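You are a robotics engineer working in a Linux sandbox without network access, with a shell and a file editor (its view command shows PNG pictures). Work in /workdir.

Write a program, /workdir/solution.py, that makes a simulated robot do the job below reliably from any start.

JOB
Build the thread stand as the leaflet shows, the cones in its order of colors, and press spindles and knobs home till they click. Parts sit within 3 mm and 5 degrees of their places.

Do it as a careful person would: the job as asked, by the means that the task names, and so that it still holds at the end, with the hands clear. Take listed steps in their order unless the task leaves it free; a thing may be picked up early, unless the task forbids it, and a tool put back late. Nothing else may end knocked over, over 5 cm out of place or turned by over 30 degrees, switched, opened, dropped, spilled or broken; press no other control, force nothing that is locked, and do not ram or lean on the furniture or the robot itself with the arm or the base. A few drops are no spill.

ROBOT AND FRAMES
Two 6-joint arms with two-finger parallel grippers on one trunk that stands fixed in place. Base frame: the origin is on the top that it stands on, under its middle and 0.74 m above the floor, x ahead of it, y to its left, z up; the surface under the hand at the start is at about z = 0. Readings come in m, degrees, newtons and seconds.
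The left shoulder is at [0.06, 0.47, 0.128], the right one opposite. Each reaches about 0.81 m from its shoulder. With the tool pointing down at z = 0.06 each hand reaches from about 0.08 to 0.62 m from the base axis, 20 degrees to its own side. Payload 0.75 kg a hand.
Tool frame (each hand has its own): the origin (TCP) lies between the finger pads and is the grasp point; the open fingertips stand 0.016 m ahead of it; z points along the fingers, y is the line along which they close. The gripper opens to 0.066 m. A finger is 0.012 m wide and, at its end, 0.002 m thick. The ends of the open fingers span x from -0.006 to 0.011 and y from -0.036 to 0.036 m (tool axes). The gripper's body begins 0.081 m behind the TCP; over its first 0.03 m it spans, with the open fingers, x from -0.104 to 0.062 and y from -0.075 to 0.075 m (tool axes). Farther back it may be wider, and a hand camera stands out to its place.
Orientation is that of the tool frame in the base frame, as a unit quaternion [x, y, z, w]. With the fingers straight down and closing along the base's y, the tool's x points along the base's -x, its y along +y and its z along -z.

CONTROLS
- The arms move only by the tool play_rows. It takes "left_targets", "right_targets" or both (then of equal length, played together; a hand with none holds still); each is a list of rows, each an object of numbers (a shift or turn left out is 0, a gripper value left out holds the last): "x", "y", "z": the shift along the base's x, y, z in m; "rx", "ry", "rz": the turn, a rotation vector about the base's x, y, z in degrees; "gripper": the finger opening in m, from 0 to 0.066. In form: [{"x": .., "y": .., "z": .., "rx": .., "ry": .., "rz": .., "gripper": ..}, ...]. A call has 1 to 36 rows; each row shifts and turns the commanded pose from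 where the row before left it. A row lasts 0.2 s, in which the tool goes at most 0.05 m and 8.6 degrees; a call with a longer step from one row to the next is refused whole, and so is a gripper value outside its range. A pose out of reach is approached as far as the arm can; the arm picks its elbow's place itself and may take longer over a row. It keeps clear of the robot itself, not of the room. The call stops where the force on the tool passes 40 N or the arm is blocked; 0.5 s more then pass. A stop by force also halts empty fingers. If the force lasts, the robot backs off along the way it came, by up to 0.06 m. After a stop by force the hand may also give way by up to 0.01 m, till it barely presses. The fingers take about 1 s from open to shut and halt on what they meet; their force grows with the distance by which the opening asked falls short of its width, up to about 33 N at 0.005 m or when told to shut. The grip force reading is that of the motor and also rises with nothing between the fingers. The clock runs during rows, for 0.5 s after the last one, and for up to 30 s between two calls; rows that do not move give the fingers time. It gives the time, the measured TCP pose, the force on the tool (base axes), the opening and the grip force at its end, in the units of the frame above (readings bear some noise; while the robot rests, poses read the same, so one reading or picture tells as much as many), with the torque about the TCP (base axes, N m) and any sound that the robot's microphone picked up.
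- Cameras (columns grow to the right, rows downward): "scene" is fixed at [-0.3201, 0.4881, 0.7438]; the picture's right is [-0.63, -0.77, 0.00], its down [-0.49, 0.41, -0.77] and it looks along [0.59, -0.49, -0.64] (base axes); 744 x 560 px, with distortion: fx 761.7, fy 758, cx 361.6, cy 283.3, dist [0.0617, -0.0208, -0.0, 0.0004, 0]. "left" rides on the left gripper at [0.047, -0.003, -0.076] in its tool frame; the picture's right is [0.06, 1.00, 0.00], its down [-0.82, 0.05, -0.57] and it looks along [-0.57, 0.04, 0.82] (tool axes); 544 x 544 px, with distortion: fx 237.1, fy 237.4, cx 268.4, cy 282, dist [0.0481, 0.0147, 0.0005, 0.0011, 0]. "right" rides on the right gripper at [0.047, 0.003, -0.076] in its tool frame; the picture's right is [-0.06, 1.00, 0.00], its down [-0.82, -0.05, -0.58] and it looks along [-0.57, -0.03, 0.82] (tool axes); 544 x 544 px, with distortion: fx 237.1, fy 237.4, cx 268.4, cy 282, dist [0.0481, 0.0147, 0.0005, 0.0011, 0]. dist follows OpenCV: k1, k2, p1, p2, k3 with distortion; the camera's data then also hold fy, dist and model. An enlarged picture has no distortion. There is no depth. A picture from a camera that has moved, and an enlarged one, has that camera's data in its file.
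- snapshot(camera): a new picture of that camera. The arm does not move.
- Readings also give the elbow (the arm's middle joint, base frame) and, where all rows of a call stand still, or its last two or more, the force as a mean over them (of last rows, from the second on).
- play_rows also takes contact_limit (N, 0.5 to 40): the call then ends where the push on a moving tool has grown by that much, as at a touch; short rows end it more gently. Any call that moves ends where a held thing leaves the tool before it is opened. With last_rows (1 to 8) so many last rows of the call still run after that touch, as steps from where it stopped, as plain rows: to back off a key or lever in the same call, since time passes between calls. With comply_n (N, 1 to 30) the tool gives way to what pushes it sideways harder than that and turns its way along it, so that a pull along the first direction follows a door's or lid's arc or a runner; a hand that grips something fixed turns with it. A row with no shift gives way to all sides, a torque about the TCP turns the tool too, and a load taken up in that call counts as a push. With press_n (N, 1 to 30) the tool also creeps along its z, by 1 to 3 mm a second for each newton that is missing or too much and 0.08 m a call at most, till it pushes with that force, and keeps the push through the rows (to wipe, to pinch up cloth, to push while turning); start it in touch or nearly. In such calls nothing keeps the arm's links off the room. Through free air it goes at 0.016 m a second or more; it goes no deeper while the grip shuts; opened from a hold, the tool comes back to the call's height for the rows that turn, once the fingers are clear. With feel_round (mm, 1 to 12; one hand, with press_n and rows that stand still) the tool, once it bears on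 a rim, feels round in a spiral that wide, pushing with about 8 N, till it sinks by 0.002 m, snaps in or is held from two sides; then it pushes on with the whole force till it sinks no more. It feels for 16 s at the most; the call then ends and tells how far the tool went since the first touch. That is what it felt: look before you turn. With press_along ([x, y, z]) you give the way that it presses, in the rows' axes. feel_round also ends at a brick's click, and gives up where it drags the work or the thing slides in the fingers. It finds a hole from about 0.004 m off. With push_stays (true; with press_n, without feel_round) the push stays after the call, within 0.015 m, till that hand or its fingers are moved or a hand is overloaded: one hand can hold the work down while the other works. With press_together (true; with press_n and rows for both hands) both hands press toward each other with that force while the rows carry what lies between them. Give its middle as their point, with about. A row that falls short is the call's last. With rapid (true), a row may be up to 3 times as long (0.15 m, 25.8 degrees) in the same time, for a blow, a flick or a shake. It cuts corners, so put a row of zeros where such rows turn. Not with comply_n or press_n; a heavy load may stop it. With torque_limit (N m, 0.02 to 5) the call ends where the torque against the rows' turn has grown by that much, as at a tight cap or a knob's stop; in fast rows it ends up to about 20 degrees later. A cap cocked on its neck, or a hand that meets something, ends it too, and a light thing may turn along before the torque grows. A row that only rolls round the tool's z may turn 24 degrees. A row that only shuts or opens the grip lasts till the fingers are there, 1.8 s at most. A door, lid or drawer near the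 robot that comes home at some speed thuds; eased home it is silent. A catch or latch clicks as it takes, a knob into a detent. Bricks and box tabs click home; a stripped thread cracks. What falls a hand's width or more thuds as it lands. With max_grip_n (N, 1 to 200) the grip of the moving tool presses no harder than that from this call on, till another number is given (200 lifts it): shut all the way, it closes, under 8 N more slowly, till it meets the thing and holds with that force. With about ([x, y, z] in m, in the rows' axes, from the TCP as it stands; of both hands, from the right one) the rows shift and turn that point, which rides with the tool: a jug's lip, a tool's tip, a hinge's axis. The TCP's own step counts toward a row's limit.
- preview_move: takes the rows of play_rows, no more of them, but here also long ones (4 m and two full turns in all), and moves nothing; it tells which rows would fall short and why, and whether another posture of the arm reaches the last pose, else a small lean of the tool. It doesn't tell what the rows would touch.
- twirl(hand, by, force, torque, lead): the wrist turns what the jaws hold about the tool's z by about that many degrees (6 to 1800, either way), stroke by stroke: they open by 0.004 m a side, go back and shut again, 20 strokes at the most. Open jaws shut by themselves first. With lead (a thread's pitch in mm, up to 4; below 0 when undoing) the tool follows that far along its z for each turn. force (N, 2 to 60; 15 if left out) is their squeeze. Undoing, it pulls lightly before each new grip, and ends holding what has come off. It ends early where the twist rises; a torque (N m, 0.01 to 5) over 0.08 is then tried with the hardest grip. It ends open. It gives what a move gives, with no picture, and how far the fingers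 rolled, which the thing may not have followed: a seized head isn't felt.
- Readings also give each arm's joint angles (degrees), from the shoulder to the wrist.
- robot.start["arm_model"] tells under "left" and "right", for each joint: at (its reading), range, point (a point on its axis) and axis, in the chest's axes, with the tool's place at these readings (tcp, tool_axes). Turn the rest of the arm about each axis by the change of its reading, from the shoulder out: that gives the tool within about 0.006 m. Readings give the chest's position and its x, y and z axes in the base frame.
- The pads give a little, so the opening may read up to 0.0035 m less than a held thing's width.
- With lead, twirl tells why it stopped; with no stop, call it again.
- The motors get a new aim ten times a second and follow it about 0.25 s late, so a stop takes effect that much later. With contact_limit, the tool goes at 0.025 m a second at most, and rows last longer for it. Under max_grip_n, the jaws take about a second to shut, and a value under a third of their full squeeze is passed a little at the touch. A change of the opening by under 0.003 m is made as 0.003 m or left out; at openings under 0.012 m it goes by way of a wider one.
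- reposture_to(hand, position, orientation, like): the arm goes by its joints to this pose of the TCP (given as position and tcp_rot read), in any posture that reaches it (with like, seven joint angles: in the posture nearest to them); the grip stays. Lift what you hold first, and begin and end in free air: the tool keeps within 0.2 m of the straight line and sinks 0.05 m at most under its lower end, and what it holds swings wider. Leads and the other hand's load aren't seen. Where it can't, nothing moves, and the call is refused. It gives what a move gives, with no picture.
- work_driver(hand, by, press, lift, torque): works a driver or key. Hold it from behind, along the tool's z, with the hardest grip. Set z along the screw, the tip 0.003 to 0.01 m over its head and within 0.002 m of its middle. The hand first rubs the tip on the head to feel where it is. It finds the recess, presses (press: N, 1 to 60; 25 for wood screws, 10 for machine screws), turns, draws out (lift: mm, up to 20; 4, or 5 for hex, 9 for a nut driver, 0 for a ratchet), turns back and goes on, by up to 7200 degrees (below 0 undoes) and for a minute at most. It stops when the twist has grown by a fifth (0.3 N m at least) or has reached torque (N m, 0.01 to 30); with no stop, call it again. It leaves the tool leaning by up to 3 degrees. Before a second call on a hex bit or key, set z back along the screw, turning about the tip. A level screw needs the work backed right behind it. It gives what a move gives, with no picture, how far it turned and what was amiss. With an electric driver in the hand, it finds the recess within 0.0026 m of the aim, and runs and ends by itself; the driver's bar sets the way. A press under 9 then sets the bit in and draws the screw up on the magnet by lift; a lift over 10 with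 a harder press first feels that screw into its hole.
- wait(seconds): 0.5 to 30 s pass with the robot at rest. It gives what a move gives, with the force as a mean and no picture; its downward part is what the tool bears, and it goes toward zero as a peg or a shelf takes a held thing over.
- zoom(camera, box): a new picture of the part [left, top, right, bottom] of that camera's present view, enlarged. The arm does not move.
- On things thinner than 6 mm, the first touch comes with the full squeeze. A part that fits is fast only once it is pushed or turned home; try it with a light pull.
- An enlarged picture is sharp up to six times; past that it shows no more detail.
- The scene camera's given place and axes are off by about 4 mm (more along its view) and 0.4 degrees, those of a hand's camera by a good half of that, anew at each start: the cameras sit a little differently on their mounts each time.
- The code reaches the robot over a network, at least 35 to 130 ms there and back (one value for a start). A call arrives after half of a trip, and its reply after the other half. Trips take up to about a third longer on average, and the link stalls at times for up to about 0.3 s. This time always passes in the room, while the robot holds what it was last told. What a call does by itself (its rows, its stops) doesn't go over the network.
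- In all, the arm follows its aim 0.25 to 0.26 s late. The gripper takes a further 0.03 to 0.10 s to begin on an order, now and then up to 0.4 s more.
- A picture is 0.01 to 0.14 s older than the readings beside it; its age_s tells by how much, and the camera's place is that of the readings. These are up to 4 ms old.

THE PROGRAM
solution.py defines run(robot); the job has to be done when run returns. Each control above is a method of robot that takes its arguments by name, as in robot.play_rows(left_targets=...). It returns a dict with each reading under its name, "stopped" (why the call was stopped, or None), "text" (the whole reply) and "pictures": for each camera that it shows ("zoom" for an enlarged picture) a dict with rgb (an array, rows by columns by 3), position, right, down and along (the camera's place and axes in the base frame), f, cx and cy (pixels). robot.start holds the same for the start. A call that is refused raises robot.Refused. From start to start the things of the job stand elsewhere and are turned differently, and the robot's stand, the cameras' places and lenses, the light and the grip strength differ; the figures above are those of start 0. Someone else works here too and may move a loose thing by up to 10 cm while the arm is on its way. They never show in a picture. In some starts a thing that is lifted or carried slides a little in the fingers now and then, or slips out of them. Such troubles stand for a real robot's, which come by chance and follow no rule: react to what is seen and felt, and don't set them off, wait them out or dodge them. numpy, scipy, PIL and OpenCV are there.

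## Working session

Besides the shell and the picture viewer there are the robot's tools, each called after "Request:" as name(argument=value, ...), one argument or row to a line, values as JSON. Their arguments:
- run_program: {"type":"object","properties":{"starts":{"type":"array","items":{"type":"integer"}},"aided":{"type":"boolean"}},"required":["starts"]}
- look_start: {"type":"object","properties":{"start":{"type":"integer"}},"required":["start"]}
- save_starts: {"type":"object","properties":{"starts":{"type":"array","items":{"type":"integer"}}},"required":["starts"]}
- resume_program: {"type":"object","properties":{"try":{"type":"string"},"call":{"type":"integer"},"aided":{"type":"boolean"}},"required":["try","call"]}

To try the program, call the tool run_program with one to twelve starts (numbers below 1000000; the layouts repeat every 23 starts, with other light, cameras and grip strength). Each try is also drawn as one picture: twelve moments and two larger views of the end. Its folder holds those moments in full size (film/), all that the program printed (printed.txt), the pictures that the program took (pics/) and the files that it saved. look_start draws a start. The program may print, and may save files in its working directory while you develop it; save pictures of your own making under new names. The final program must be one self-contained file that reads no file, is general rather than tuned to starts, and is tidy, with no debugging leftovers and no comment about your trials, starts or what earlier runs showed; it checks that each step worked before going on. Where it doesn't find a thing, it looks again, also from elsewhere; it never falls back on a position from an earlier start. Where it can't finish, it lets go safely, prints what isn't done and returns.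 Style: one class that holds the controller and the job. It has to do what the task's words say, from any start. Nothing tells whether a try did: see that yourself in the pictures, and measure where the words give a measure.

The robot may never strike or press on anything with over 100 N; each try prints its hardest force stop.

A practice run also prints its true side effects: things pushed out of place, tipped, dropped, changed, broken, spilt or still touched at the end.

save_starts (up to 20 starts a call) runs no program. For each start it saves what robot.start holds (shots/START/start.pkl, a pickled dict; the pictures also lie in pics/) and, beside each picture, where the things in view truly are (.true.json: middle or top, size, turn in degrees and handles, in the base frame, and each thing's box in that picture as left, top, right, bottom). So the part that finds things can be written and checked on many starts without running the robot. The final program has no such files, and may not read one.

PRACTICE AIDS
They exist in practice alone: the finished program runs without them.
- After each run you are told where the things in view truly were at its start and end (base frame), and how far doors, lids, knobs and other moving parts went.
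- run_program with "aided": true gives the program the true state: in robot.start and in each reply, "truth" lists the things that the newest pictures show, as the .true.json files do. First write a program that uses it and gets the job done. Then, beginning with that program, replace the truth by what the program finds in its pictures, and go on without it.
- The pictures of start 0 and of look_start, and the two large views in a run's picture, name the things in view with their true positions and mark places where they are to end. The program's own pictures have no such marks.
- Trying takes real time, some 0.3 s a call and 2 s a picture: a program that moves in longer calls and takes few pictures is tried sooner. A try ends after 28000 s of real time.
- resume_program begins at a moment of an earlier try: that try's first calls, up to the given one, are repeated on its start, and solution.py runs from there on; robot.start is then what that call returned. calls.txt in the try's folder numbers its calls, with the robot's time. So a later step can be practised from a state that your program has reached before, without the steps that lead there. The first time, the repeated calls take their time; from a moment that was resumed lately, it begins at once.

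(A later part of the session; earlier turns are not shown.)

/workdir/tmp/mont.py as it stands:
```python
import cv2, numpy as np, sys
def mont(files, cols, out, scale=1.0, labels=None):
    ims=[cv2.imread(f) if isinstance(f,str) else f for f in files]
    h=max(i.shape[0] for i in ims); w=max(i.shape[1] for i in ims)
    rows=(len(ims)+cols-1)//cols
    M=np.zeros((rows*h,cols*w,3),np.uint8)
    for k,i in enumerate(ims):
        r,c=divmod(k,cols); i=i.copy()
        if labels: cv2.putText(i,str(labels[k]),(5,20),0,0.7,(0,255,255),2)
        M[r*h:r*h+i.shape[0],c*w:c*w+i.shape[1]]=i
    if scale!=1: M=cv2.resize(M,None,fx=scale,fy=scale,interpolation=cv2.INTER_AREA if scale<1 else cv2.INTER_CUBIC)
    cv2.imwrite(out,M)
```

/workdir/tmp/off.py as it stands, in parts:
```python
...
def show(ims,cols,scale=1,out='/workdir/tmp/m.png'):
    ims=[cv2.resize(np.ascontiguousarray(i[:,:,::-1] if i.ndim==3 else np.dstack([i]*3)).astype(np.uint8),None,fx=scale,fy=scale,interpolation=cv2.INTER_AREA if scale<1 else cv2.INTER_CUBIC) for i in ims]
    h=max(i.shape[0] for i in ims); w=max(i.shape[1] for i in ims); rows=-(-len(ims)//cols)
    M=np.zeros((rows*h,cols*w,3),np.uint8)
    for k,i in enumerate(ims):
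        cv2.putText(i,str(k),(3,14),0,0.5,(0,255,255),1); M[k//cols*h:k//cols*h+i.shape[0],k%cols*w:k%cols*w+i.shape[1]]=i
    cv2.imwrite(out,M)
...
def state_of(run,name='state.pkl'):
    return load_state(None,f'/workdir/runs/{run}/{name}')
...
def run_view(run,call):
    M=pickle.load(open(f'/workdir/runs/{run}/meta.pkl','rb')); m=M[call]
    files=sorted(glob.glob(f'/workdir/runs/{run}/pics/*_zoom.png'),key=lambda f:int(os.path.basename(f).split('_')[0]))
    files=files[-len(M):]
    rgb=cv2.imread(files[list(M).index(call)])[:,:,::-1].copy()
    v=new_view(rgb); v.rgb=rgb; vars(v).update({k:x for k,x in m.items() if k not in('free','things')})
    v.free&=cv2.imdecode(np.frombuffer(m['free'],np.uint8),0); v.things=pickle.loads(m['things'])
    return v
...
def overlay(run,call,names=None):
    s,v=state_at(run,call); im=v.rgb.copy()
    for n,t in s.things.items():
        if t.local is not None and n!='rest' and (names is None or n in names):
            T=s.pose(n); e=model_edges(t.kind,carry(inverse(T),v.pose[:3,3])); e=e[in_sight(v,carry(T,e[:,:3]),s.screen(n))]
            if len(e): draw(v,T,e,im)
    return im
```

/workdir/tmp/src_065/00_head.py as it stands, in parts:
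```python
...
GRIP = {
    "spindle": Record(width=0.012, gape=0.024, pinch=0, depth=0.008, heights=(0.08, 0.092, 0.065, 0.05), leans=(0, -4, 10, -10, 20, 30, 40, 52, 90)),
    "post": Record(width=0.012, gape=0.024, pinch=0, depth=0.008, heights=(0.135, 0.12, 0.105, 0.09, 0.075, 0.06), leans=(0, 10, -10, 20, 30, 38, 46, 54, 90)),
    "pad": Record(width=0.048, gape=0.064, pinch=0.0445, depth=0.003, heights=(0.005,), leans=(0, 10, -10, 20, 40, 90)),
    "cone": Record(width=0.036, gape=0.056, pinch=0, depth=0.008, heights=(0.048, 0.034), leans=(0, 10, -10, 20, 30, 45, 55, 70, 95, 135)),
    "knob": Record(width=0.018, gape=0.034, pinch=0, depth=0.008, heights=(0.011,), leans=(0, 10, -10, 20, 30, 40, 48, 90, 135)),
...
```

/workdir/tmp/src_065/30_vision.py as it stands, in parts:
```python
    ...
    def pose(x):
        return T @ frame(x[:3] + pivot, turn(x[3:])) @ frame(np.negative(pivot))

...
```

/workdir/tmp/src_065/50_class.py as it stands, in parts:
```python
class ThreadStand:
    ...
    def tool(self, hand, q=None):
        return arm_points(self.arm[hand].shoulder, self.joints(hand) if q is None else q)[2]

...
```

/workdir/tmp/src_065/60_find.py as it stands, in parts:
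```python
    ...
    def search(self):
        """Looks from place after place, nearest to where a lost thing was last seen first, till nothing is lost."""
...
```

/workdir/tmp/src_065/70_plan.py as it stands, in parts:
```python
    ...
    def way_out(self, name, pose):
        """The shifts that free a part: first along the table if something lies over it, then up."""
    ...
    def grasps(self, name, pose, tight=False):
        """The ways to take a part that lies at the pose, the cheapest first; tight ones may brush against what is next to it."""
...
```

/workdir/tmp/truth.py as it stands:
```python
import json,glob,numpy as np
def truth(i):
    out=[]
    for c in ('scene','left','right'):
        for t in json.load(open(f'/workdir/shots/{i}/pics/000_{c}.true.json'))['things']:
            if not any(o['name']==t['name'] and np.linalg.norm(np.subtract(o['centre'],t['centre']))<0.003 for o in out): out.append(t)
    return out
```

View /workdir/tmp/m.png

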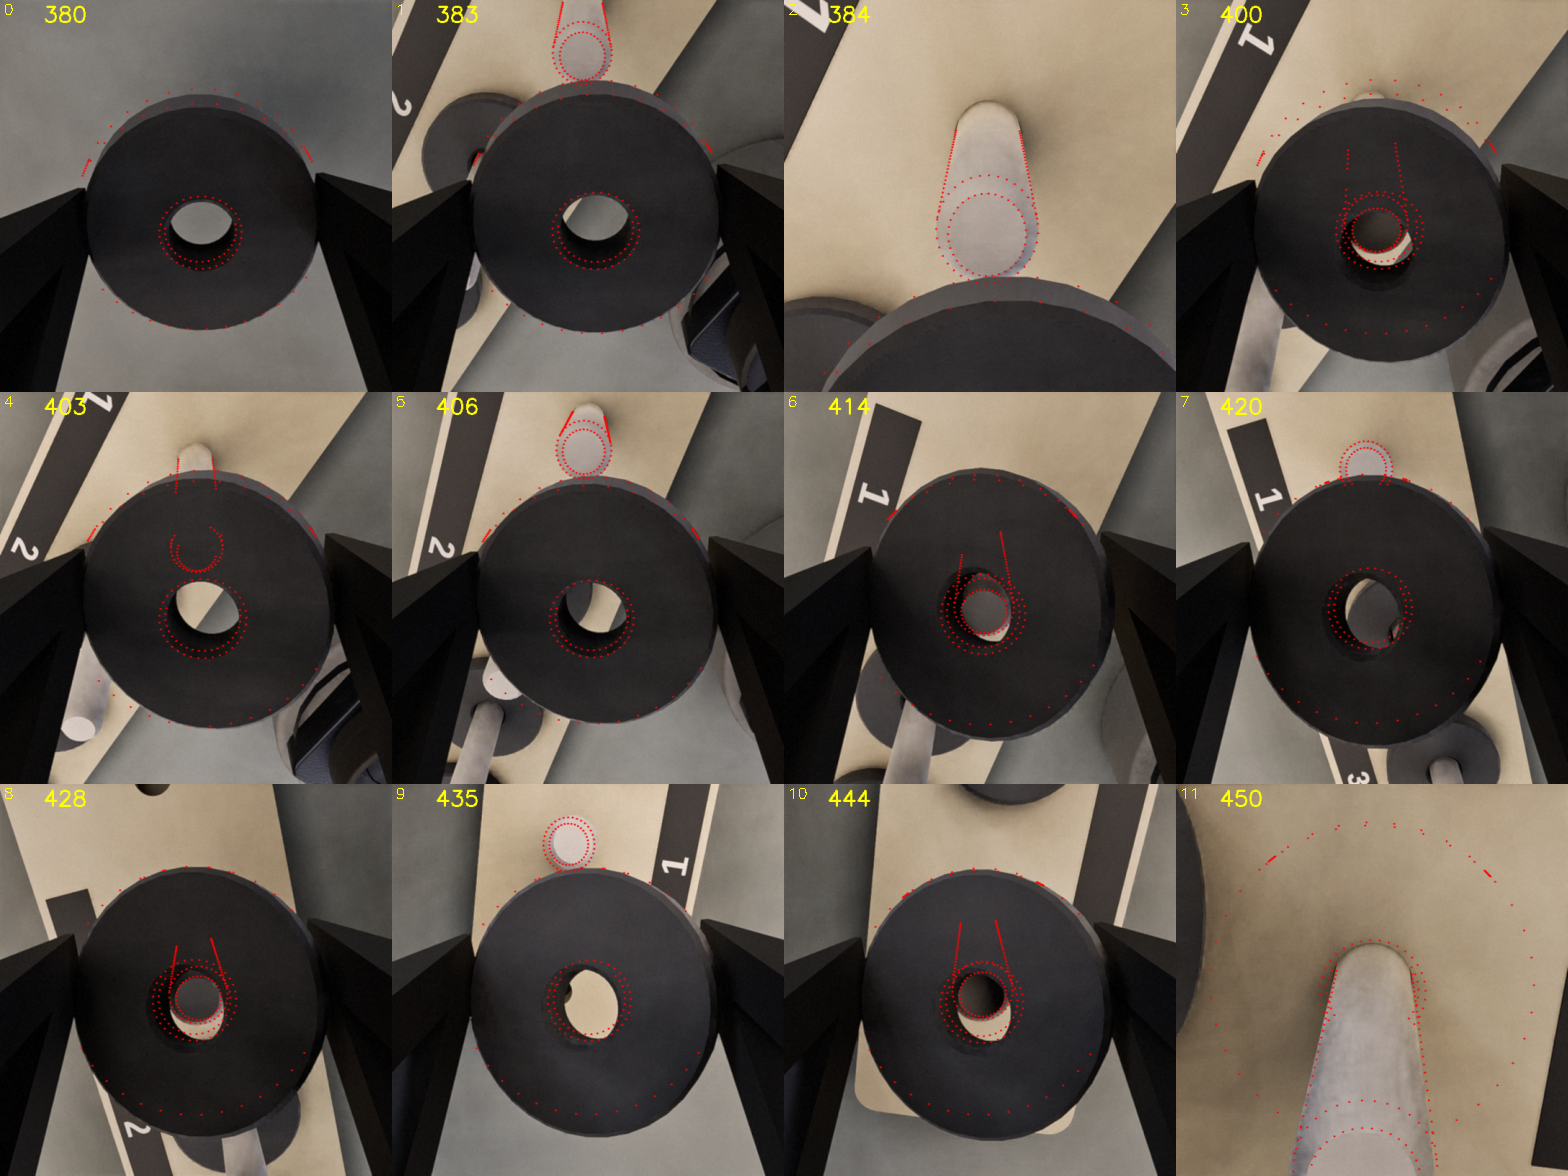

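```bash
cd /workdir && cat > tmp/padtries.py <<'EOF'
import re,glob,sys
n=0;first=0
for f in sorted(sum((glob.glob(f'/workdir/runs/{p}_start*/log.txt') for p in sys.argv[1:]),[])):
    L=[re.sub(' +',' ',l.strip()) for l in open(f) if 'checkpoint' not in l]
    segs=[];cur=None
    for l in L:
        if '] pick ' in l or '] press ' in l:
            cur=[] if 'pick pad' in l else None
            if cur is not None: segs.append(cur)
        if cur is not None: cur.append(l)
    for s in segs:
        if not any('] try' in l for l in s): continue
        n+=1
        tr=[l for l in s if 'TROUBLE' in l]
        if tr:
            print(f.split('/')[-2])
            last=None
            for l in s:
                if 'hold pad' in l: last=l
                if '] try' in l: print('   ',re.sub(r'.*hold pad \d ','hold ',last)[:10],'|',l[l.find(']')+2:][-110:])
                if 'TROUBLE' in l or 'lowered' in l: print('      ',l[:80])
print(n,'pad offers')
EOF
python3 tmp/padtries.py 052 057 058 059 063 071 | cut -c1-140
```

```text
057_start88
    hold 0.75  | .3 2.5] [-0.2 -0.4 1.1] [-0.2 -1.4 -0.9] [0. 0.5 3.5] [-0.7 1.1 3.5] [-0.3 -1. -0.4] [-0.8 -0. -2.7] lag [-0.]
       [386 644s] TROUBLE the pad 3 did not go in
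    hold 0.73  | try [-0.3 -0. 1.8] [-0. 1.6 0.5] [-0.4 0.2 1.7] [ 0.7 0.3 -1.8] [-0. -0.4 -4.2] lag [-0.]
       [403 662s] lowered [1.26 2.37 1.54] F[0.8 1.2 4.4] w44.0 stop=None
057_start90
    hold 0.55  |  [1.7 2.3 3.2] [0.2 0.1 2.1] [-0.2 -2.8 -0.9] [1. 1.6 6.8] [0.3 0.9 3.6] [-0.4 -0.6 0.4] [0.2 1.3 0.8] lag 0.0
       [316 537s] TROUBLE the pad 3 did not go in
057_start91
    hold 0.53  | try [ 0. -0.8 3.1] [0.4 2.1 1.4] [-0.3 -0.1 2.5] [-0. 3.3 -1.4] [-0.2 2.6 -4.5] lag [-6.3]
       [289 477s] lowered [0.82 4.75 5.33] F[1.7 3.5 2. ] w43.3 stop=None
       [292 479s] TROUBLE the pad 3 is not seen at its seat
058_start100
    hold 0.41  | try [0.3 0.3 2.2] [ 0.8 0.3 -1.4] [ 1.2 1.6 -2. ] [-0.9 0.9 -6. ] lag [4.3]
       [322 539s] TROUBLE the pad 3 did not go in
    hold 0.59  | try [0. 0.1 2.3] [0.1 0.4 2.4] [-0.3 0.2 0.3] [ 0.1 0.5 -3.7] [-0.5 -0.2 -4.6] lag [0.]
       [345 568s] lowered [-0.34 1.45 -0.09] F[3.1 3.2 1.8] w44.7 stop=None
059_start114
    hold 0.81  | .6 -0.5] [0.3 0.5 2.7] [-0.1 -0.2 2.5] [-0.1 0.2 1. ] [-0.4 0.3 -1.4] [ 1. 0.1 -3.3] [ 0. -0.3 -3.4] lag [-0.]
       [367 585s] TROUBLE the pad 1 did not go in
    hold 0.63  | try [0.1 0.4 0.8] [ 0.3 0.3 -1.7] [ 0.5 -0.6 -3.2] [ 0. -0.7 -4.5] lag [0.5]
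       [387 608s] lowered [ 0.74 -0.56 -0.85] F[0. 2.9 5. ] w43.8 stop=None
071_start157
    hold 0.33  | try [ 0.2 -0.5 2.8] [ 0.3 2.9 -0.4] [-0. 0.7 2.5] [-0.2 -0.7 0. ] [ 0. 0.5 -1.5] [ 0.4 -1.7 -6.4] lag [4.3]
       [401 675s] TROUBLE the pad 4 did not go in
    hold 0.3 3 | try [-0.3 0. 2.4] [ 0.2 -1.6 -1.1] [ 0.8 -1. -3.9] lag [-2.2]
       [415 693s] TROUBLE the pad 4 did not go in
    hold unsee | try [ 0.5 -0.1 2.4] [0.3 0.8 0.8] [ 0.8 -1.3 -2.9] lag inf
       [429 713s] TROUBLE the pad 4 did not go in
    hold 0.31  | try [0.5 0.4 2.4] [-0.9 0.9 -1.3] [-0.2 -1.3 -6.2] lag [-0.4]
       [447 745s] lowered [ 2.69 17.33 21.83] F[ 1.3 3.6 16.8] w44.0 stop=None
       [450 748s] TROUBLE the pad 4 is not seen at its seat
       [647 1052s] TROUBLE no pad can be taken
       [676 1116s] TROUBLE no pad can be taken
       [690 1149s] TROUBLE no pad can be taken
       [862 1436s] TROUBLE no pad can be taken
       [862 1436s] TROUBLE no pad can be taken
       [862 1436s] TROUBLE no pad can be taken
       [862 1436s] TROUBLE no pad can be taken
       [862 1436s] TROUBLE no pad can be taken
       [862 1436s] TROUBLE no pad can be taken
       [862 1436s] TROUBLE no pad can be taken
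       [862 1436s] TROUBLE no pad can be taken
       [862 1436s] TROUBLE no pad can be taken
       [862 1436s] TROUBLE no pad can be taken
       [862 1436s] TROUBLE no pad can be taken
       [862 1436s] TROUBLE no pad can be taken
       [862 1436s] TROUBLE no pad can be taken
       [862 1436s] TROUBLE no pad can be taken
       [862 1436s] TROUBLE no pad can be taken
       [862 1436s] TROUBLE no pad can be taken
       [862 1436s] TROUBLE no pad can be taken
071_start161
    hold 0.39  | ry [-0.3 0.2 2.2] [-0.5 -0.3 1.2] [-0.6 -0.5 0.9] [-0.7 -0.4 -0.6] [ 0.4 -1.4 -3.3] [ 0.9 -2.3 -7. ] lag [5.7]
       [313 524s] TROUBLE the pad 3 did not go in
    hold 0.61  | try [0.3 0.6 1.7] [ 0.4 -0.1 -0.6] [ 0.2 -0.4 -4.2] lag [-3.5]
       [327 541s] TROUBLE the pad 3 did not go in
    hold 0.65  | try [-0.3 0.1 2.1] [-0.6 -1.2 -4. ] lag [0.]
       [341 557s] lowered [-0.85 0.77 1.25] F[0.8 2.8 8.5] w44.4 stop=None
285 pad offers
```

```bash
cd /workdir && cat > tmp/low.py <<'EOF'
import re,glob,sys,numpy as np,collections
D=collections.defaultdict(list)
for f in sum((glob.glob(f'/workdir/runs/{p}_start*/log.txt') for p in sys.argv[1:]),[]):
    kind=None
    for l in open(f):
        m=re.search(r'\] mate (?:\w+ )?(pad|cone|spindle|post|knob|bar)',l)
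        if m: kind=m.group(1)
        m=re.search(r'^\[(\d+).*lowered \[([^\]]*)\]',l)
        if m:
            v=np.array(m.group(2).split(),float).reshape(-1,3); D[kind].append((np.hypot(*v[:,:2].T).max(),v[:,2].mean(),f.split('/')[-2][-3:]+':'+m.group(1)))
for k,v in D.items():
    print(k,len(v),'aside',[(round(a,1),round(b,1),c) for a,b,c in sorted(v)[-4:]]); print('    short',[(round(a,1),round(b,1),c) for a,b,c in sorted(v,key=lambda x:x[1])[-4:]])
EOF
python3 tmp/low.py 052 057 058 059 063 071 | sed 's/np.float64//g'
cat > tmp/t157.py <<'EOF'
exec(open('/workdir/tmp/off.py').read())
s=state_of('071_start157','state_647.pkl') if os.path.exists('/workdir/runs/071_start157/state_647.pkl') else None
n='pad 4'; T=s.pose(n); print(T[:3,3]*1e3,T[:3,2]); print('out',s.way_out(n,T))
for tight in (False,True): print(tight,[(g.hand,round(g.cost,1),np.round(g.tool[:3,2],2)) for g in s.grasps(n,T,tight)])
GRIP['pad'].leans=(0,10,-10,20,40,55,70,90,110,125)
for tight in (False,True): print(tight,[(g.hand,round(g.cost,1),np.round(g.tool[:3,2],2),round(np.degrees(np.arccos(-g.hold[2,2])))) for g in s.grasps(n,T,tight)])
show([overlay('071_start157',c,[n]) for c in (644,647)]+[run_view('071_start157',646).rgb],3,0.8)
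EOF
python3 tmp/t157.py
```

```text
spindle 284 aside [((2.0), (0.9), 't62:124'), ((2.1), (-0.3), 't85:157'), ((2.2), (0.9), '118:152'), ((2.2), (-0.3), '136:129')]
    short [((1.2), (2.0), '117:141'), ((1.0), (2.2), '142:107'), ((0.3), (2.3), 't59:111'), ((1.9), (4.6), 't57:116')]
pad 284 aside [((3.1), (-0.0), '109:411'), ((3.6), (-0.2), 't98:360'), ((4.8), (5.3), 't91:289'), ((17.5), (21.8), '157:447')]
    short [((1.0), (5.8), '137:395'), ((2.7), (6.1), '157:331'), ((1.9), (6.3), 't85:433'), ((17.5), (21.8), '157:447')]
cone 276 aside [((2.0), (0.7), 't61:440'), ((2.0), (0.7), 't55:480'), ((2.0), (1.3), 't56:393'), ((2.1), (-0.2), 't88:479')]
    short [((0.3), (3.7), '135:427'), ((1.2), (4.1), '102:455'), ((1.3), (4.6), 't59:412'), ((1.1), (5.5), 't97:486')]
post 141 aside [((2.6), (1.1), '116:561'), ((2.6), (0.6), 't88:736'), ((3.1), (0.3), 't85:635'), ((3.8), (-1.3), 't55:643')]
    short [((1.6), (3.2), 't56:523'), ((1.6), (3.5), '100:601'), ((0.4), (5.4), 't96:545'), ((1.1), (7.8), 't90:632')]
bar 68 aside [((2.4), (0.1), '159:620'), ((2.6), (0.3), '100:675'), ((2.9), (0.2), 't62:655'), ((3.1), (0.2), 't92:633')]
    short [((1.8), (1.2), 't98:648'), ((2.1), (1.4), 't57:580'), ((2.2), (1.7), 't59:596'), ((0.7), (1.9), '142:593')]
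knob 136 aside [((2.0), (-0.1), '109:686'), ((2.3), (1.1), 't62:688'), ((2.3), (1.4), 't98:703'), ((2.4), (0.2), '162:685')]
    short [((1.8), (1.6), '119:679'), ((0.9), (1.6), '109:721'), ((1.5), (1.7), 't62:717'), ((1.3), (1.7), 't85:702')]
[ 82.05 -37.32  17.58] [-0.78  0.01  0.63]
out [array([0.  , 0.  , 0.04])]
False []
True [('right', np.float64(31.9), array([-0.61,  0.2 , -0.76]))]
False []
True [('right', np.float64(10.9), array([-0.06,  0.16, -0.99]), 125), ('left', np.float64(11.0), array([-0.06,  0.16, -0.99]), 125), ('right', np.float64(21.1), array([-0.31,  0.18, -0.93]), 110), ('right', np.float64(28.8), array([ 0.03,  0.47, -0.88]), 55), ('right', np.float64(32.8), array([-0.61,  0.2 , -0.76]), 90), ('right', np.float64(33.5), array([-0.31,  0.18, -0.93]), 70)]
```

View /workdir/tmp/m.png

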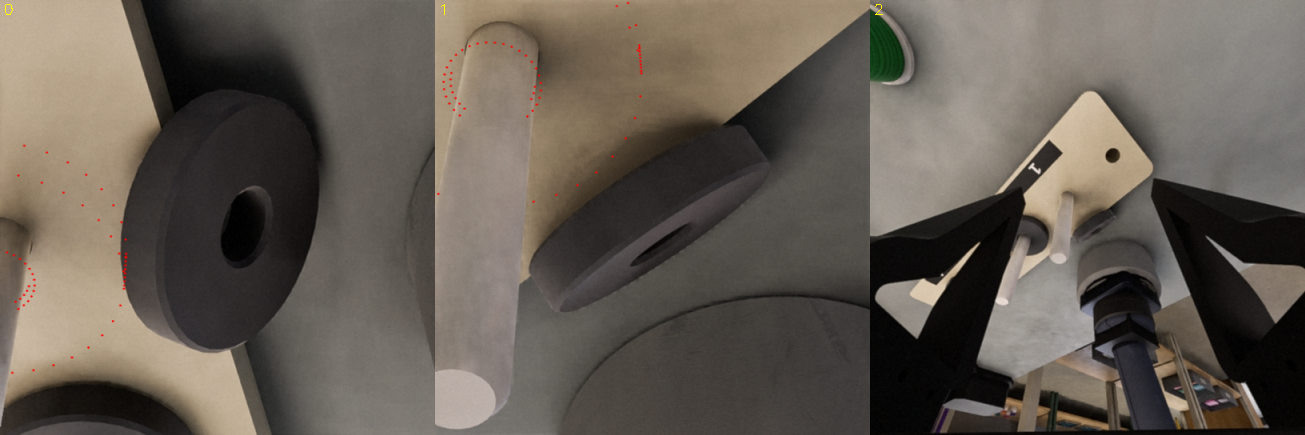

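```bash
cd /workdir && ls src && wc -l src/* && cat build.sh && cat src/80_job*
```

```text
00_head.py
10_math.py
20_shapes.py
30_vision.py
40_spot.py
45_stray.py
50_class.py
60_find.py
70_plan.py
75_handle.py
80_job.py
99_run.py
    99 src/00_head.py
   125 src/10_math.py
   107 src/20_shapes.py
   183 src/30_vision.py
    84 src/40_spot.py
   130 src/45_stray.py
   393 src/50_class.py
   201 src/60_find.py
   191 src/70_plan.py
   369 src/75_handle.py
   131 src/80_job.py
     4 src/99_run.py
  2017 total
#!/bin/bash
cd /workdir
if [ -n "$1" ]; then cat $(ls src/*.py | grep -v 99_) exp/dev.py "$@" > solution.py; else cat src/*.py | grep -v '# dev$' > solution.py; fi
python3 -m py_compile solution.py && wc -l solution.py

    # ---- The job

    def holes(self, kind):
        """The holes at which parts of a kind belong, in the order in which they are served."""
        rising = [int(hole) for hole in np.argsort(carry(self.pose("base"), np.outer(HOLE_X, (1, 0, 0)))[:, 1])]
        inner, ends = rising[1:5], rising[::5]
        return {"spindle": inner, "pad": inner[::-1], "cone": inner, "post": ends, "bar": [0], "knob": ends[::-1]}[kind]

    def candidates(self, kind, hole):
        """The parts that may still go to that hole."""
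        return [name for name, thing in self.things.items()
                if thing.kind == kind and thing.hole is None and (kind != "cone" or thing.colour == self.order[hole - 1])]

    def part_at(self, kind, hole):
        return next((name for name, thing in self.things.items() if thing.kind == kind and thing.hole == hole), None)

    def open_steps(self):
        """What is still to do, in the leaflet's order."""
        steps = []
        for kind in ("spindle", "pad", "cone", "post", "bar", "knob"):
            parts = {hole: self.things.get(self.part_at(kind, hole)) for hole in self.holes(kind)}
            steps += [("fit", kind, hole) for hole, part in parts.items() if not part]
            steps += [("press home", kind, hole) for hole, part in parts.items() if SEAT[kind].catch and not (part and part.home)]
        return steps

    def fetch(self, kind, hole):
        """Takes a part for that hole, one that has gone astray first, and sets it down again if it needs another grip."""
        names = [name for name in self.candidates(kind, hole) if not self.things[name].lost]
        for group in ([name for name in names if self.things[name].stray], [name for name in names if not self.things[name].stray]):
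            grasp = min(filter(None, (self.plan(name, hole) for name in group)), key=lambda grasp: grasp.total, default=None)
            if grasp:
                try:
                    self.pick(grasp)
                except RuntimeError:
                    self.shunned.append(grasp.tool)
                    raise
                if grasp.stop is not None and self.held(grasp.hand):
                    self.set_down(grasp.hand, grasp.stop)
                return
        for name in names:
            if self.things[name].stray and self.unrest > 2:
                self.lose(name)
        raise RuntimeError(f"no {kind} can be taken")

    def advance(self, action, kind, hole):
        """Makes the next move toward a step; a part that will not go in is set down and taken anew."""
        hand = next(filter(self.held, HANDS), None)
        if hand:
            name = self.held(hand)
            wanted = action == "fit" and name in self.candidates(kind, hole) and self.offers < 10 and not self.things["base"].lost
            seating = self.seating(hand, name, self.things[name].local, hole) if wanted else None
            if seating and seating.cost < np.inf:
                self.mate(hand, hole, seating)
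            else:
                self.put_away(hand)
        elif self.missing():
            self.search()
        elif action == "fit":
            self.fetch(kind, hole)
        else:
            self.press(self.part_at(kind, hole))

    def recover(self):
        """Finds out whether a part that was carried is still in the fingers."""
        for hand in filter(self.held, HANDS):
            name = self.held(hand)
            self.play(hand, [{}] * 4)
            if not self.measure_hold(hand) and self.grip(hand, 0) < 0.004:
                print(f"The {name} has left the fingers.")
                self.note(name, shifted(self.pose(name), -bottom(self.balls([name])) * UP))
                self.lose(name)

    def prepare(self):
        self.find_base()
        self.calibrate()
        CHECKPOINT(self, "calibrated")  # dev
        self.survey()
        CHECKPOINT(self, "surveyed")  # dev

    def build(self):
        """Works through the open steps, with other choices after each trouble and when a step drags on."""
        tries = Counter()
        while True:
            step = next((step for step in self.open_steps() if step[0] == "fit" or tries[step] < 5), None)
            if step is None or tries[step] == 30:
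                return
            if step[1] == STOP_AT: return  # dev
            self.unrest = max(self.unrest, 0.3 * (tries[step] - 4)) if tries[step] else 0.0
            CHECKPOINT(self, step)  # dev
            tries[step] += 1
            try:
                self.advance(*step)
            except RuntimeError as trouble:
                LOG("TROUBLE", trouble)  # dev
                print(f"Trying again: {trouble}.")
                self.unrest += 0.7
                self.recover()

    def lower_and_release(self, hand):
        """Lowers the held part straight down till it bears on something, and lets go."""
        name = self.held(hand)
        thing = self.things[name]
        back = self.backing(thing.kind, thing.local)
        self.glide(hand, shifted(self.tool(hand), -bottom(self.balls([name])) * UP), 0.02, touching=True, contact_limit=12)
        self.lose(name)
        self.let_go(hand, GRIP[thing.kind].width + 0.012, back)

    def withdraw(self):
        """Sets down what is still held and takes both hands out of the way, open."""
        for hand in sorted(HANDS, key=lambda hand: not self.held(hand)):
            for release in (self.put_away, self.put_away, self.lower_and_release):
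                try:
                    if self.held(hand):
                        release(hand)
                    if not self.held(hand):
                        self.park(hand)
                        self.grip(hand, OPEN)
                        break
                except RuntimeError as trouble:
                    print(f"While withdrawing: {trouble}.")

    def run(self):
        try:
            self.prepare()
            self.build()
            undone = [f"{action} the {kind}" + f" at hole {hole + 1} of 6" * (kind != "bar") for action, kind, hole in self.open_steps()]
        except Exception as trouble:
            undone = [f"build the stand ({trouble})"]
        self.withdraw()
        print("Not done: " + "; ".join(undone) + "." if undone else "The thread stand is built.")
```

```bash
cd /workdir && cat src/75_handle.py
```

```text
    # ---- Measuring parts

    def close_up(self, hand, balls):
        return self.look(hand, np.concatenate([balls[:, :3] + balls[:, 3:] * way for way in np.r_[np.eye(3), -np.eye(3)]]))

    def measure(self, name, views, spread, pivot=(0, 0, 0), reach=0.004, least=0.35, shifts=()):
        """Fits a thing to the views near where the map has it, or at one of the shifts from there if that fits clearly better.

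        Notes the pose, and tells whether the thing was found."""
        thing, T = self.things[name], self.pose(name)
        fit, *others = (fit_pose(views, thing.kind, shifted(T, shift), spread, (reach, reach / 2, 0.001, 0.0005), pivot, self.screen(name))
                        for shift in (0, *shifts))
        others = [other for other, way in zip(others, (unit(shift) @ T[:3, :3] for shift in shifts))
                  if other.count > 1.2 * fit.count + 8 and other.share > fit.share + 0.15 and way @ other.cover[:3, :3] @ way < 0.002 ** 2]
        fit = max(others, key=lambda other: other.count, default=fit)
        LOG("  measure", name, round(fit.share, 2), fit.count, (carry(fit.pose, pivot) - carry(self.pose(name), pivot)) * 1e3, np.degrees(fit.pose[:2, 2]), np.sqrt(np.diag(fit.cover))[:3] * 1e3)  # dev
        found = fit.share > least and fit.count > 55 * least
        if found:
            self.note(name, fit.pose, thing.on)
        return found

    def locate(self, hand, name):
        """Measures where a part is, from close by; one on its side may have rolled. It counts as lost if it is not there."""
        thing, upward = self.things[name], np.abs(self.pose(name)[2, :3])
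        rolls = np.outer((-0.02, -0.01, 0.01, 0.02), unit(np.cross(UP, self.pose(name)[:3, 2]))) if upward[2] < 0.7 else ()
        swing = 0.003 + 0.007 * (thing.kind in RODS) + 0.04 * upward
        spread = np.r_[0.004 - 0.0025 * upward, swing * (1, 1, thing.kind == "bar")]
        pivot = GRIP[thing.kind].heights[0] if upward[2] > 0.7 else ROLLER[thing.kind][0]
        view = self.close_up(hand, self.balls([name]) + (0, 0, 0, 0.01 * (upward[2] < 0.7)))
        least = 0.18 if thing.kind == "pad" or thing.stray or self.unrest else 0.3
        thing.lost = not self.measure(name, [view], spread, pivot * UP, 0.005, least, rolls)
        return not thing.lost

    def measure_hold(self, hand):
        """Measures how the held part sits in the fingers, where it may have slid or swung; tells whether it was seen."""
        name, width = self.held(hand), self.width(hand)
        thing, grip = self.things[name], GRIP[self.things[name].kind]
        if width < 0.3 * grip.width:
            return False
        view = self.close_up(hand, self.balls([name]) + (0, 0, 0, 0.008))
        pivot, best, best_score = carry(inverse(thing.local), TIP - grip.depth * UP), None, 0.25
        spread = (0.002, 0.0007, 0.003, 0.015, 0.05, 0.02 * (name == "bar"))
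        squash = min(1.0, (width + 0.001) / grip.width) if grip.pinch else 1.0
        for doubt, T in hold_changes(thing.kind, view.tool @ thing.local, pivot):
            if best_score + doubt > 0.68:
                break
            fit = fit_pose([view], thing.kind, T, spread, (0.003, 0.0015, 0.0007, 0.0005), pivot, squash=squash)
            if fit.share - doubt > best_score and fit.count > 20:
                best, best_score = fit, fit.share - doubt
        LOG("  hold", name, "unseen") if best is None else LOG("  hold", name, round(best.share, 2), best.count, "moved", (inverse(view.tool) @ best.pose - thing.local)[:3, 3] * 1e3, np.degrees((inverse(view.tool) @ best.pose - thing.local)[:3, 2]), "w", round(self.width(hand) * 1e3, 1))  # dev
        if best:
            thing.local = inverse(view.tool) @ best.pose
        return best is not None

    def check_hold(self, hand):
        if not self.measure_hold(hand):
            raise RuntimeError(f"the {self.held(hand)} is not seen in the fingers")

    def slid(self, name, hold):
        """How far any point of a held part has moved since it was held so."""
        points = BALLS[self.things[name].kind][:, :3]
        return np.linalg.norm(carry(self.things[name].local, points) - carry(hold, points), axis=1).max()

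    def measure_base(self, views, hole):
        """Measures the base afresh, true above all at that hole; tells whether it was seen. A held bar hides too much of it to tell a slide."""
        at = np.array([HOLE_X[hole], 0, 0])
        self.things["base"].local[2, 3] = BASE_TOP
        slides = () if self.things["bar"].on in HANDS else np.outer((-0.03, -0.02, -0.01, 0.01, 0.02, 0.03), self.pose("base")[:3, 0])
        seen = self.measure("base", views, (0.003, 0.003, 0.0008, 0.003, 0.003, 0.01), at, shifts=slides)
        R = turn_z(yaw_of(self.pose("base")))
        self.things["base"].local = frame(carry(self.pose("base"), at) - R @ at, R)
        return seen

    def rod_in(self, hole):
        return self.part_at("spindle", hole) or self.part_at("post", hole)

    def top(self, name):
        """The middle of a turned part's top, in its own frame."""
        return TURNED[self.things[name].kind].outline[-1][0] / 1000 * UP

    def find_mouth(self, hand, hole, wide):
        """Measures the point at which a part enters: the hole's mouth, or the top of the rod in it, which may lean."""
        rod = self.rod_in(hole)
        mouth = carry(self.pose("base"), (HOLE_X[hole], 0, 0))
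        view = self.close_up(hand, self.balls([rod]) + (0, 0, 0, 0.012) if rod else np.array([[*mouth, 0.03]]))
        seen = self.measure_base([wide, view], hole)
        if rod:
            self.note(rod, frame(self.seat(self.things[rod].kind, hole)[:3, 3], self.pose(rod)[:3, :3]), "base")
            if self.measure(rod, [view], (0.0004, 0.0004, 0.0004, 0.012, 0.012, 0), least=0.25) or (seen and self.things[rod].home):
                return carry(self.pose(rod), self.top(rod))
        if not seen:
            self.things["base"].lost = True
            raise RuntimeError("the base is not where it was")
        if rod:
            self.lose(rod)
            raise RuntimeError(f"the {rod} is not seen in its hole")
        return carry(self.pose("base"), (HOLE_X[hole], 0, 0))

    def front_post(self, R):
        """The hole of the post that lies ahead of a hand that holds the bar with these axes."""
        return 5 * int(R[:, 0] @ self.pose("base")[:3, 0] < 0)

    def measure_rear_post(self, hand, R):
        """Carries the bar past the post that will be out of sight behind the hand, and measures that post."""
        hole = 5 - self.front_post(R)
        tip = carry(self.pose(self.rod_in(hole)), self.top(self.rod_in(hole)))
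        goal = frame(tip - R @ (self.arm[hand].mount[:3, 3] + (-0.03, 0.045 * np.sign(R[0, 1]), 0.16)), R)
        if self.strain(hand, goal) < 20:
            self.travel(hand, goal, rest=3)
            self.find_mouth(hand, hole, self.look(hand))

    def claim_seat(self, name):
        """Notes a part as seated if it sits at a free seat that it may have; tells whether it does."""
        thing, catch = self.things[name], SEAT[self.things[name].kind].catch
        for hole in self.holes(thing.kind):
            off = inverse(self.seat(thing.kind, hole)) @ self.pose(name)
            straight = off[2, 2] > np.cos(np.radians(1.3 if thing.kind == "post" else 5)) and (name != "bar" or abs(off[1, 0]) < 0.03)
            if (straight and np.hypot(*off[:2, 3]) < 0.005 and abs(off[2, 3] - catch) < 0.0027 + catch
                    and name in self.candidates(thing.kind, hole) and not self.part_at(thing.kind, hole)):
                self.note(name, self.pose(name), "base")
                thing.hole, thing.stray = hole, False
                return True
        return False

    # ---- Handling parts

    def layout(self):
        return np.array([np.zeros(3) if thing.lost else self.pose(name)[:3, 3] for name, thing in self.things.items() if thing.on not in HANDS])

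    def unmoved(self, layout):
        return np.abs(self.layout() - layout).max() < 0.006

    def pick(self, grasp):
        """Takes a part and lifts it; does nothing more once things turn out to have been moved."""
        hand, name = grasp.hand, grasp.name
        thing, grip = self.things[name], GRIP[self.things[name].kind]
        LOG("pick", name, hand, "lean %.0f" % np.degrees(np.arccos(np.clip(-grasp.hold[2, 2], -1, 1))), "cost %.1f" % grasp.total, "" if grasp.stop is None else f"stop {grasp.stop[:3, 3] * 1e3} {grasp.stop[:3, 2]}", "gape", grasp.gape, np.array(grasp.out).ravel() * 1e3)  # dev
        self.note(name, grasp.pose, thing.on)
        layout = self.layout()

        def goal(back):
            return self.pose(name) @ inverse(grasp.hold) @ frame((0, 0, -back))

        def still_there():
            found = self.locate(hand, name)
            self.notice([self.look(hand)])
            if not found:
                raise RuntimeError(f"the {name} is not seen where it was")
            return not self.claim_seat(name) and self.unmoved(layout)

        self.park(HANDS[hand == "left"])
        self.travel(hand, grasp.watch, opening=grasp.gape, rest=3)
        if not still_there():
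            return
        if np.linalg.norm(goal(grasp.back)[:3, 3] - grasp.watch[:3, 3]) > 0.015:
            self.glide(hand, goal(grasp.back), 0.09, rest=2)
            if not still_there():
                return
        self.settle(hand, goal(grasp.back - 0.004), TIP, 0.0012)
        self.glide(hand, goal(0), 0.04)
        if np.linalg.norm(self.miss(hand, goal(0), TIP)) < 0.01:
            self.settle(hand, goal(0), TIP, 0.001, 4)
        LOG("  at grasp", self.miss(hand, goal(0), TIP) * 1e3)  # dev
        if np.linalg.norm(self.miss(hand, goal(0), TIP)) > 0.006:
            self.glide(hand, goal(grasp.back), 0.06)
            raise RuntimeError(f"the {hand} hand did not reach the {name}")
        width = self.pinch(hand, grip.pinch) if grip.pinch else self.grip(hand, 0)
        LOG("  width", width * 1e3, self.state[hand + "_finger_force"])  # dev
        if not -0.005 < width - grip.width < 0.003:
            self.let_go(hand, grasp.gape, grasp.back)
            self.lose(name)
            raise RuntimeError(f"the fingers missed the {name}")
        T = self.tool(hand)
        hold = inverse(T) @ self.pose(name)
        if thing.kind in TURNED:
            hold = hold @ frame(R=turn_z(np.arctan2(-hold[1, 0], hold[1, 1])))
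        hold[1, 3] -= carry(hold, (0, 0, carry(inverse(hold), TIP)[2]))[1]
        thing.on, thing.local, self.offers = hand, hold, 0
        for shift in grasp.out:
            self.glide(hand, shifted(T, shift), 0.04, rest=2)
        planned = bottom(self.balls([name]))
        self.check_hold(hand)
        sunk = planned - bottom(self.balls([name]))
        if sunk > 0.008:
            self.glide(hand, shifted(self.tool(hand), sunk * UP), 0.04)

    def let_go(self, hand, opening, back):
        self.grip(hand, min(opening, OPEN))
        self.glide(hand, self.tool(hand) @ frame((0, 0, -back)), 0.06, rest=1)

    def upright(self, hand, R):
        """The tool axes nearest to R in which the held part stands straight."""
        return turn(np.cross(R @ self.things[self.held(hand)].local[:3, 2], UP)) @ R

    def set_down(self, hand, pose):
        """Sets the held part down on the table, unless the place turns out to be taken or the hold to have changed."""
        name, layout = self.held(hand), self.layout()
        thing = self.things[name]
        planned, goal = thing.local, self.setting(hand, name, thing.local, pose).tool
        LOG("set down", name, pose[:3, 3] * 1e3, pose[:3, 2])  # dev
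        if goal is None:
            return
        self.travel(hand, shifted(goal, CRUISE * UP), rest=2)
        self.notice([self.look(hand)])
        seen = self.measure_hold(hand)
        if self.unmoved(layout) and self.slid(name, planned) < 0.004:
            goal = goal @ planned @ inverse(thing.local)
            self.glide(hand, shifted(goal, 0.008 * UP), 0.07 if seen else 0.02, touching=not seen)
            if seen and np.linalg.norm(self.miss(hand, goal, TIP)) > 0.018:
                self.shunned.append(goal)
                raise RuntimeError(f"the {hand} hand did not reach the table")
            self.glide(hand, shifted(goal, -0.002 * UP), 0.02, touching=True)
            LOG("  down at", self.pose(name)[:3, 3] * 1e3)  # dev
            back = self.backing(thing.kind, thing.local)
            self.note(name, shifted(self.pose(name), (pose[2, 3] - self.pose(name)[2, 3]) * UP))
            thing.stray = pose[2, 2] < 0.99 or thing.kind in (*RODS, "bar")
            self.let_go(hand, GRIP[thing.kind].width + 0.012, back)
            if not self.locate(hand, name):
                self.lose(name)

    def put_away(self, hand):
        """Sets the held part down at any bare place: at rest if that can be done, else as it hangs in the fingers."""
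        name = self.held(hand)
        thing = self.things[name]
        hanging = [resting_pose(thing.kind, spot, tool_axes(heading) @ thing.local[:3, :3])
                   for spot in self.free_spots(name, [hand]) for heading in np.radians(np.arange(0, 360, 60))]
        for poses in (self.stops(name, [hand], lying=True), hanging):
            setting = min((self.setting(hand, name, thing.local, pose) for pose in poses), key=lambda setting: setting.cost, default=None)
            if setting and setting.tool is not None:
                return self.set_down(hand, setting.pose)
        raise RuntimeError(f"no way to set the {name} down")

    def alignment(self, hand, hole, R, wide):
        """The tool frame, turned about as R, at which the held part begins to enter, and its points that do."""
        name, R = self.held(hand), self.upright(hand, R)
        hold = self.things[name].local
        if name != "bar":
            return frame(self.find_mouth(hand, hole, wide) - R @ hold[:3, 3], R), hold[None, :3, 3]
        self.find_mouth(hand, self.front_post(R), wide)
        posts = [self.rod_in(hole) for hole in (0, 5)]
        tips = np.array([carry(self.pose(post), self.top(post)) for post in posts])
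        if abs(np.linalg.norm(tips[1] - tips[0]) - np.ptp(HOLE_X)) > 0.0045:
            self.lose(min(posts, key=lambda post: self.pose(post)[2, 2]))
            raise RuntimeError("a post leans too far for the bar")
        along, wanted = R @ hold[:3, 0], unit(tips[1] - tips[0])
        R = turn_z(np.cross(along, wanted)[2] / (along @ wanted)) @ R
        return frame(tips.mean(0) - R @ hold[:3, 3], R), carry(hold, np.outer(HOLE_X[::5], (1, 0, 0)))

    def enter(self, hand, goal, feet):
        """Brings the feet down just past the goal frame, on the arc along which the shoulder alone moves them; tells whether they went in."""
        thing, shoulder = self.things[self.held(hand)], self.arm[hand].shoulder
        hold, reach, axis = thing.local, carry(goal, feet).mean(0) - shoulder, turn_z(arm_angles(shoulder, goal)[0])[:, 1]
        stride, deepest = 0.002 if GRIP[thing.kind].pinch else 0.004, 0.008 * np.clip(reach[:2] @ reach[:2] / 0.22, 1, 1.8)

        def swung(height):
            return frame(shoulder, turn(axis * height / np.cross(axis, reach)[2])) @ frame(-shoulder) @ goal

        self.glide(hand, swung(0.009), 0.04)
        for height in (0.0065, 0.004, 0.002):
            self.steer(hand, swung(height), feet)
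        astray, lag = True, 0.0
        trace = []  # dev
        for _ in range(9):
            if astray:
                self.settle(hand, swung(0.002), feet, 0.0005 + 0.0002 * len(feet))
                trace.append(self.miss(hand, goal, feet).ravel() * 1e3)  # dev
                depth = reached = 0.002
            self.steer(hand, swung(-depth), feet, touching=True)
            miss = self.miss(hand, goal, feet)
            trace.append(miss.ravel() * 1e3)  # dev
            before, reached = reached, miss[:, 2].mean()
            if reached < -0.0015 and thing.kind not in RODS:
                lag = (carry(thing.local @ inverse(hold), feet) - feet) @ goal[2, :3] if self.measure_hold(hand) else np.inf
            slipping = np.abs(lag).max() > 0.002
            entered = not slipping and reached < -0.0037 and (miss[:, 2] + lag).max() < -0.0025
            if entered or slipping or (depth >= deepest and reached > before - 0.0003):
                break
            astray = reached > -0.001 and np.hypot(*miss[:, :2].T).max() > 0.0013
            depth = min(depth + (stride if reached < 0.001 else 0.002), deepest)
        LOG("  try", *np.round(trace, 1), "lag", np.round(lag * 1e3, 1))  # dev
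        return entered

    def mate(self, hand, hole, seating):
        """Brings the held part over its hole or rod, feels it in, lowers it and lets go."""
        name, layout = self.held(hand), self.layout()
        thing, seat = self.things[name], SEAT[self.things[name].kind]
        LOG("mate", name, hole, "cost %.1f" % seating.cost, seating.drop)  # dev
        self.offers += 1
        planned, clicks = thing.local, self.clicks
        if name == "bar":
            self.measure_rear_post(hand, seating.tool[:3, :3])
        high = shifted(seating.hover, 0.04 * UP)
        if thing.kind == "post" and self.strain(hand, high) < 20:
            self.travel(hand, high, rest=2)
            self.check_hold(hand)
            if self.slid(name, planned) > 0.008:
                return
        self.travel(hand, seating.hover, rest=3)
        wide = self.look(hand)
        self.notice([wide])
        self.check_hold(hand)
        if not self.unmoved(layout) or self.slid(name, planned) > 0.008:
            return
        hold, (goal, feet) = thing.local, self.alignment(hand, hole, seating.tool[:3, :3], wide)
        if not self.enter(hand, shifted(goal, self.luck.normal(0, min(0.0003 * self.unrest, 0.001), 3) * (1, 1, 0)), feet):
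            self.glide(hand, shifted(goal, HOVER * UP), 0.04)
            raise RuntimeError(f"the {name} did not go in")
        seated = shifted(goal, goal[:3, :3] @ (hold - thing.local)[:3, 3] + (seat.catch + seating.drop - seat.slide) * UP)
        for resisted in (False, True, True):
            self.glide(hand, shifted(seated, -0.001 * UP), 0.03, touching=True, rest=1)
            short = self.miss(hand, seated, feet)[:, 2].mean()
            if short < 0.002:
                break
        LOG("  lowered", self.miss(hand, seated, feet).ravel() * 1e3, INFO(self, hand))  # dev
        if resisted and thing.kind in RODS and self.clicks == clicks and self.measure_hold(hand):
            short, thing.local = self.pose(name)[2, 3] - self.seat(thing.kind, hole)[2, 3], hold
            LOG("  foot short", round(short * 1e3, 1))  # dev
        if short > {"bar": 0.006, "spindle": 0.011, "post": 0.011}.get(thing.kind, np.inf):
            self.glide(hand, shifted(goal, HOVER * UP), 0.02)
            raise RuntimeError(f"the {name} did not go down")
        back = self.backing(thing.kind, thing.local)
        self.note(name, shifted(self.seat(thing.kind, hole), seat.catch * UP))
        self.let_go(hand, GRIP[thing.kind].width + 0.012, back)
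        tilt = 0.01 if thing.kind in RODS else 0.005
        view = self.close_up(hand, self.balls([name]))
        if not (self.measure(name, [view], (0.001, 0.001, 0.003, tilt, tilt, 0.01 * (name == "bar"))) and self.claim_seat(name)):
            self.lose(name)
            raise RuntimeError(f"the {name} is not seen at its seat")
        thing.home = self.clicks > clicks

    def press(self, name):
        """Presses a part home with the tips of the shut fingers, harder and harder till it clicks."""
        thing, top, stances = self.things[name], carry(self.pose(name), self.top(name)), []
        for hand in HANDS:
            frames = [frame(top - R @ TIP, R) for R in (tool_axes(heading) for heading in np.radians(np.arange(0, 360, 12)))]
            cost, T = self.stance(hand, frames, lambda T: [shifted(T, 0.03 * UP)], 0, name)
            stances.append((cost + 10 * np.linalg.norm(top - self.arm[hand].shoulder), hand, T))
        cost, hand, T = min(stances, key=lambda stance: stance[0])
        if T is None:
            raise RuntimeError(f"no way to press the {name}")
        LOG("press", name, hand, "cost %.1f" % cost)  # dev
        self.park(HANDS[hand == "left"])
        self.travel(hand, shifted(T, 0.03 * UP), opening=0, rest=3)
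        wide, layout = self.look(hand), self.layout()
        self.notice([wide])
        if not self.unmoved(layout):
            return
        view = self.close_up(hand, self.balls([name]) + (0, 0, 0, 0.01))
        self.measure_base([wide, view], thing.hole)
        if not self.measure(name, [view], (0.001, 0.001, 0.0015, 0.012, 0.012, 0)):
            self.lose(name)
            raise RuntimeError(f"the {name} is not seen at its seat")
        goal = shifted(T, carry(self.pose(name), self.top(name)) - top)
        top, clicks, q = carry(goal, TIP), self.clicks, arm_angles(self.arm[hand].shoulder, goal)
        self.glide(hand, shifted(goal, 0.008 * UP), 0.05)
        self.settle(hand, shifted(goal, 0.003 * UP), TIP, 0.0008)
        self.steer(hand, shifted(goal, -0.002 * UP), TIP, touching=True)
        for force in (12, 22, 28, 33, 38, 43, 48):
            stopped = self.drive(hand, [q], rest=1, push=(top, -force * UP))
            LOG("  push", force, self.miss(hand, goal, TIP) * 1e3, INFO(self, hand), self.clicks - clicks)  # dev
            if stopped or self.clicks > clicks or np.linalg.norm(self.miss(hand, goal, TIP)) > 0.008:
                break
        self.drive(hand, [q], touching=True)
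        self.glide(hand, shifted(goal, 0.03 * UP), 0.05, rest=1)
        if self.clicks == clicks:
            raise RuntimeError(f"the {name} did not click")
        thing.home = True
        self.note(name, shifted(self.pose(name), -SEAT[thing.kind].catch * UP), "base")
```

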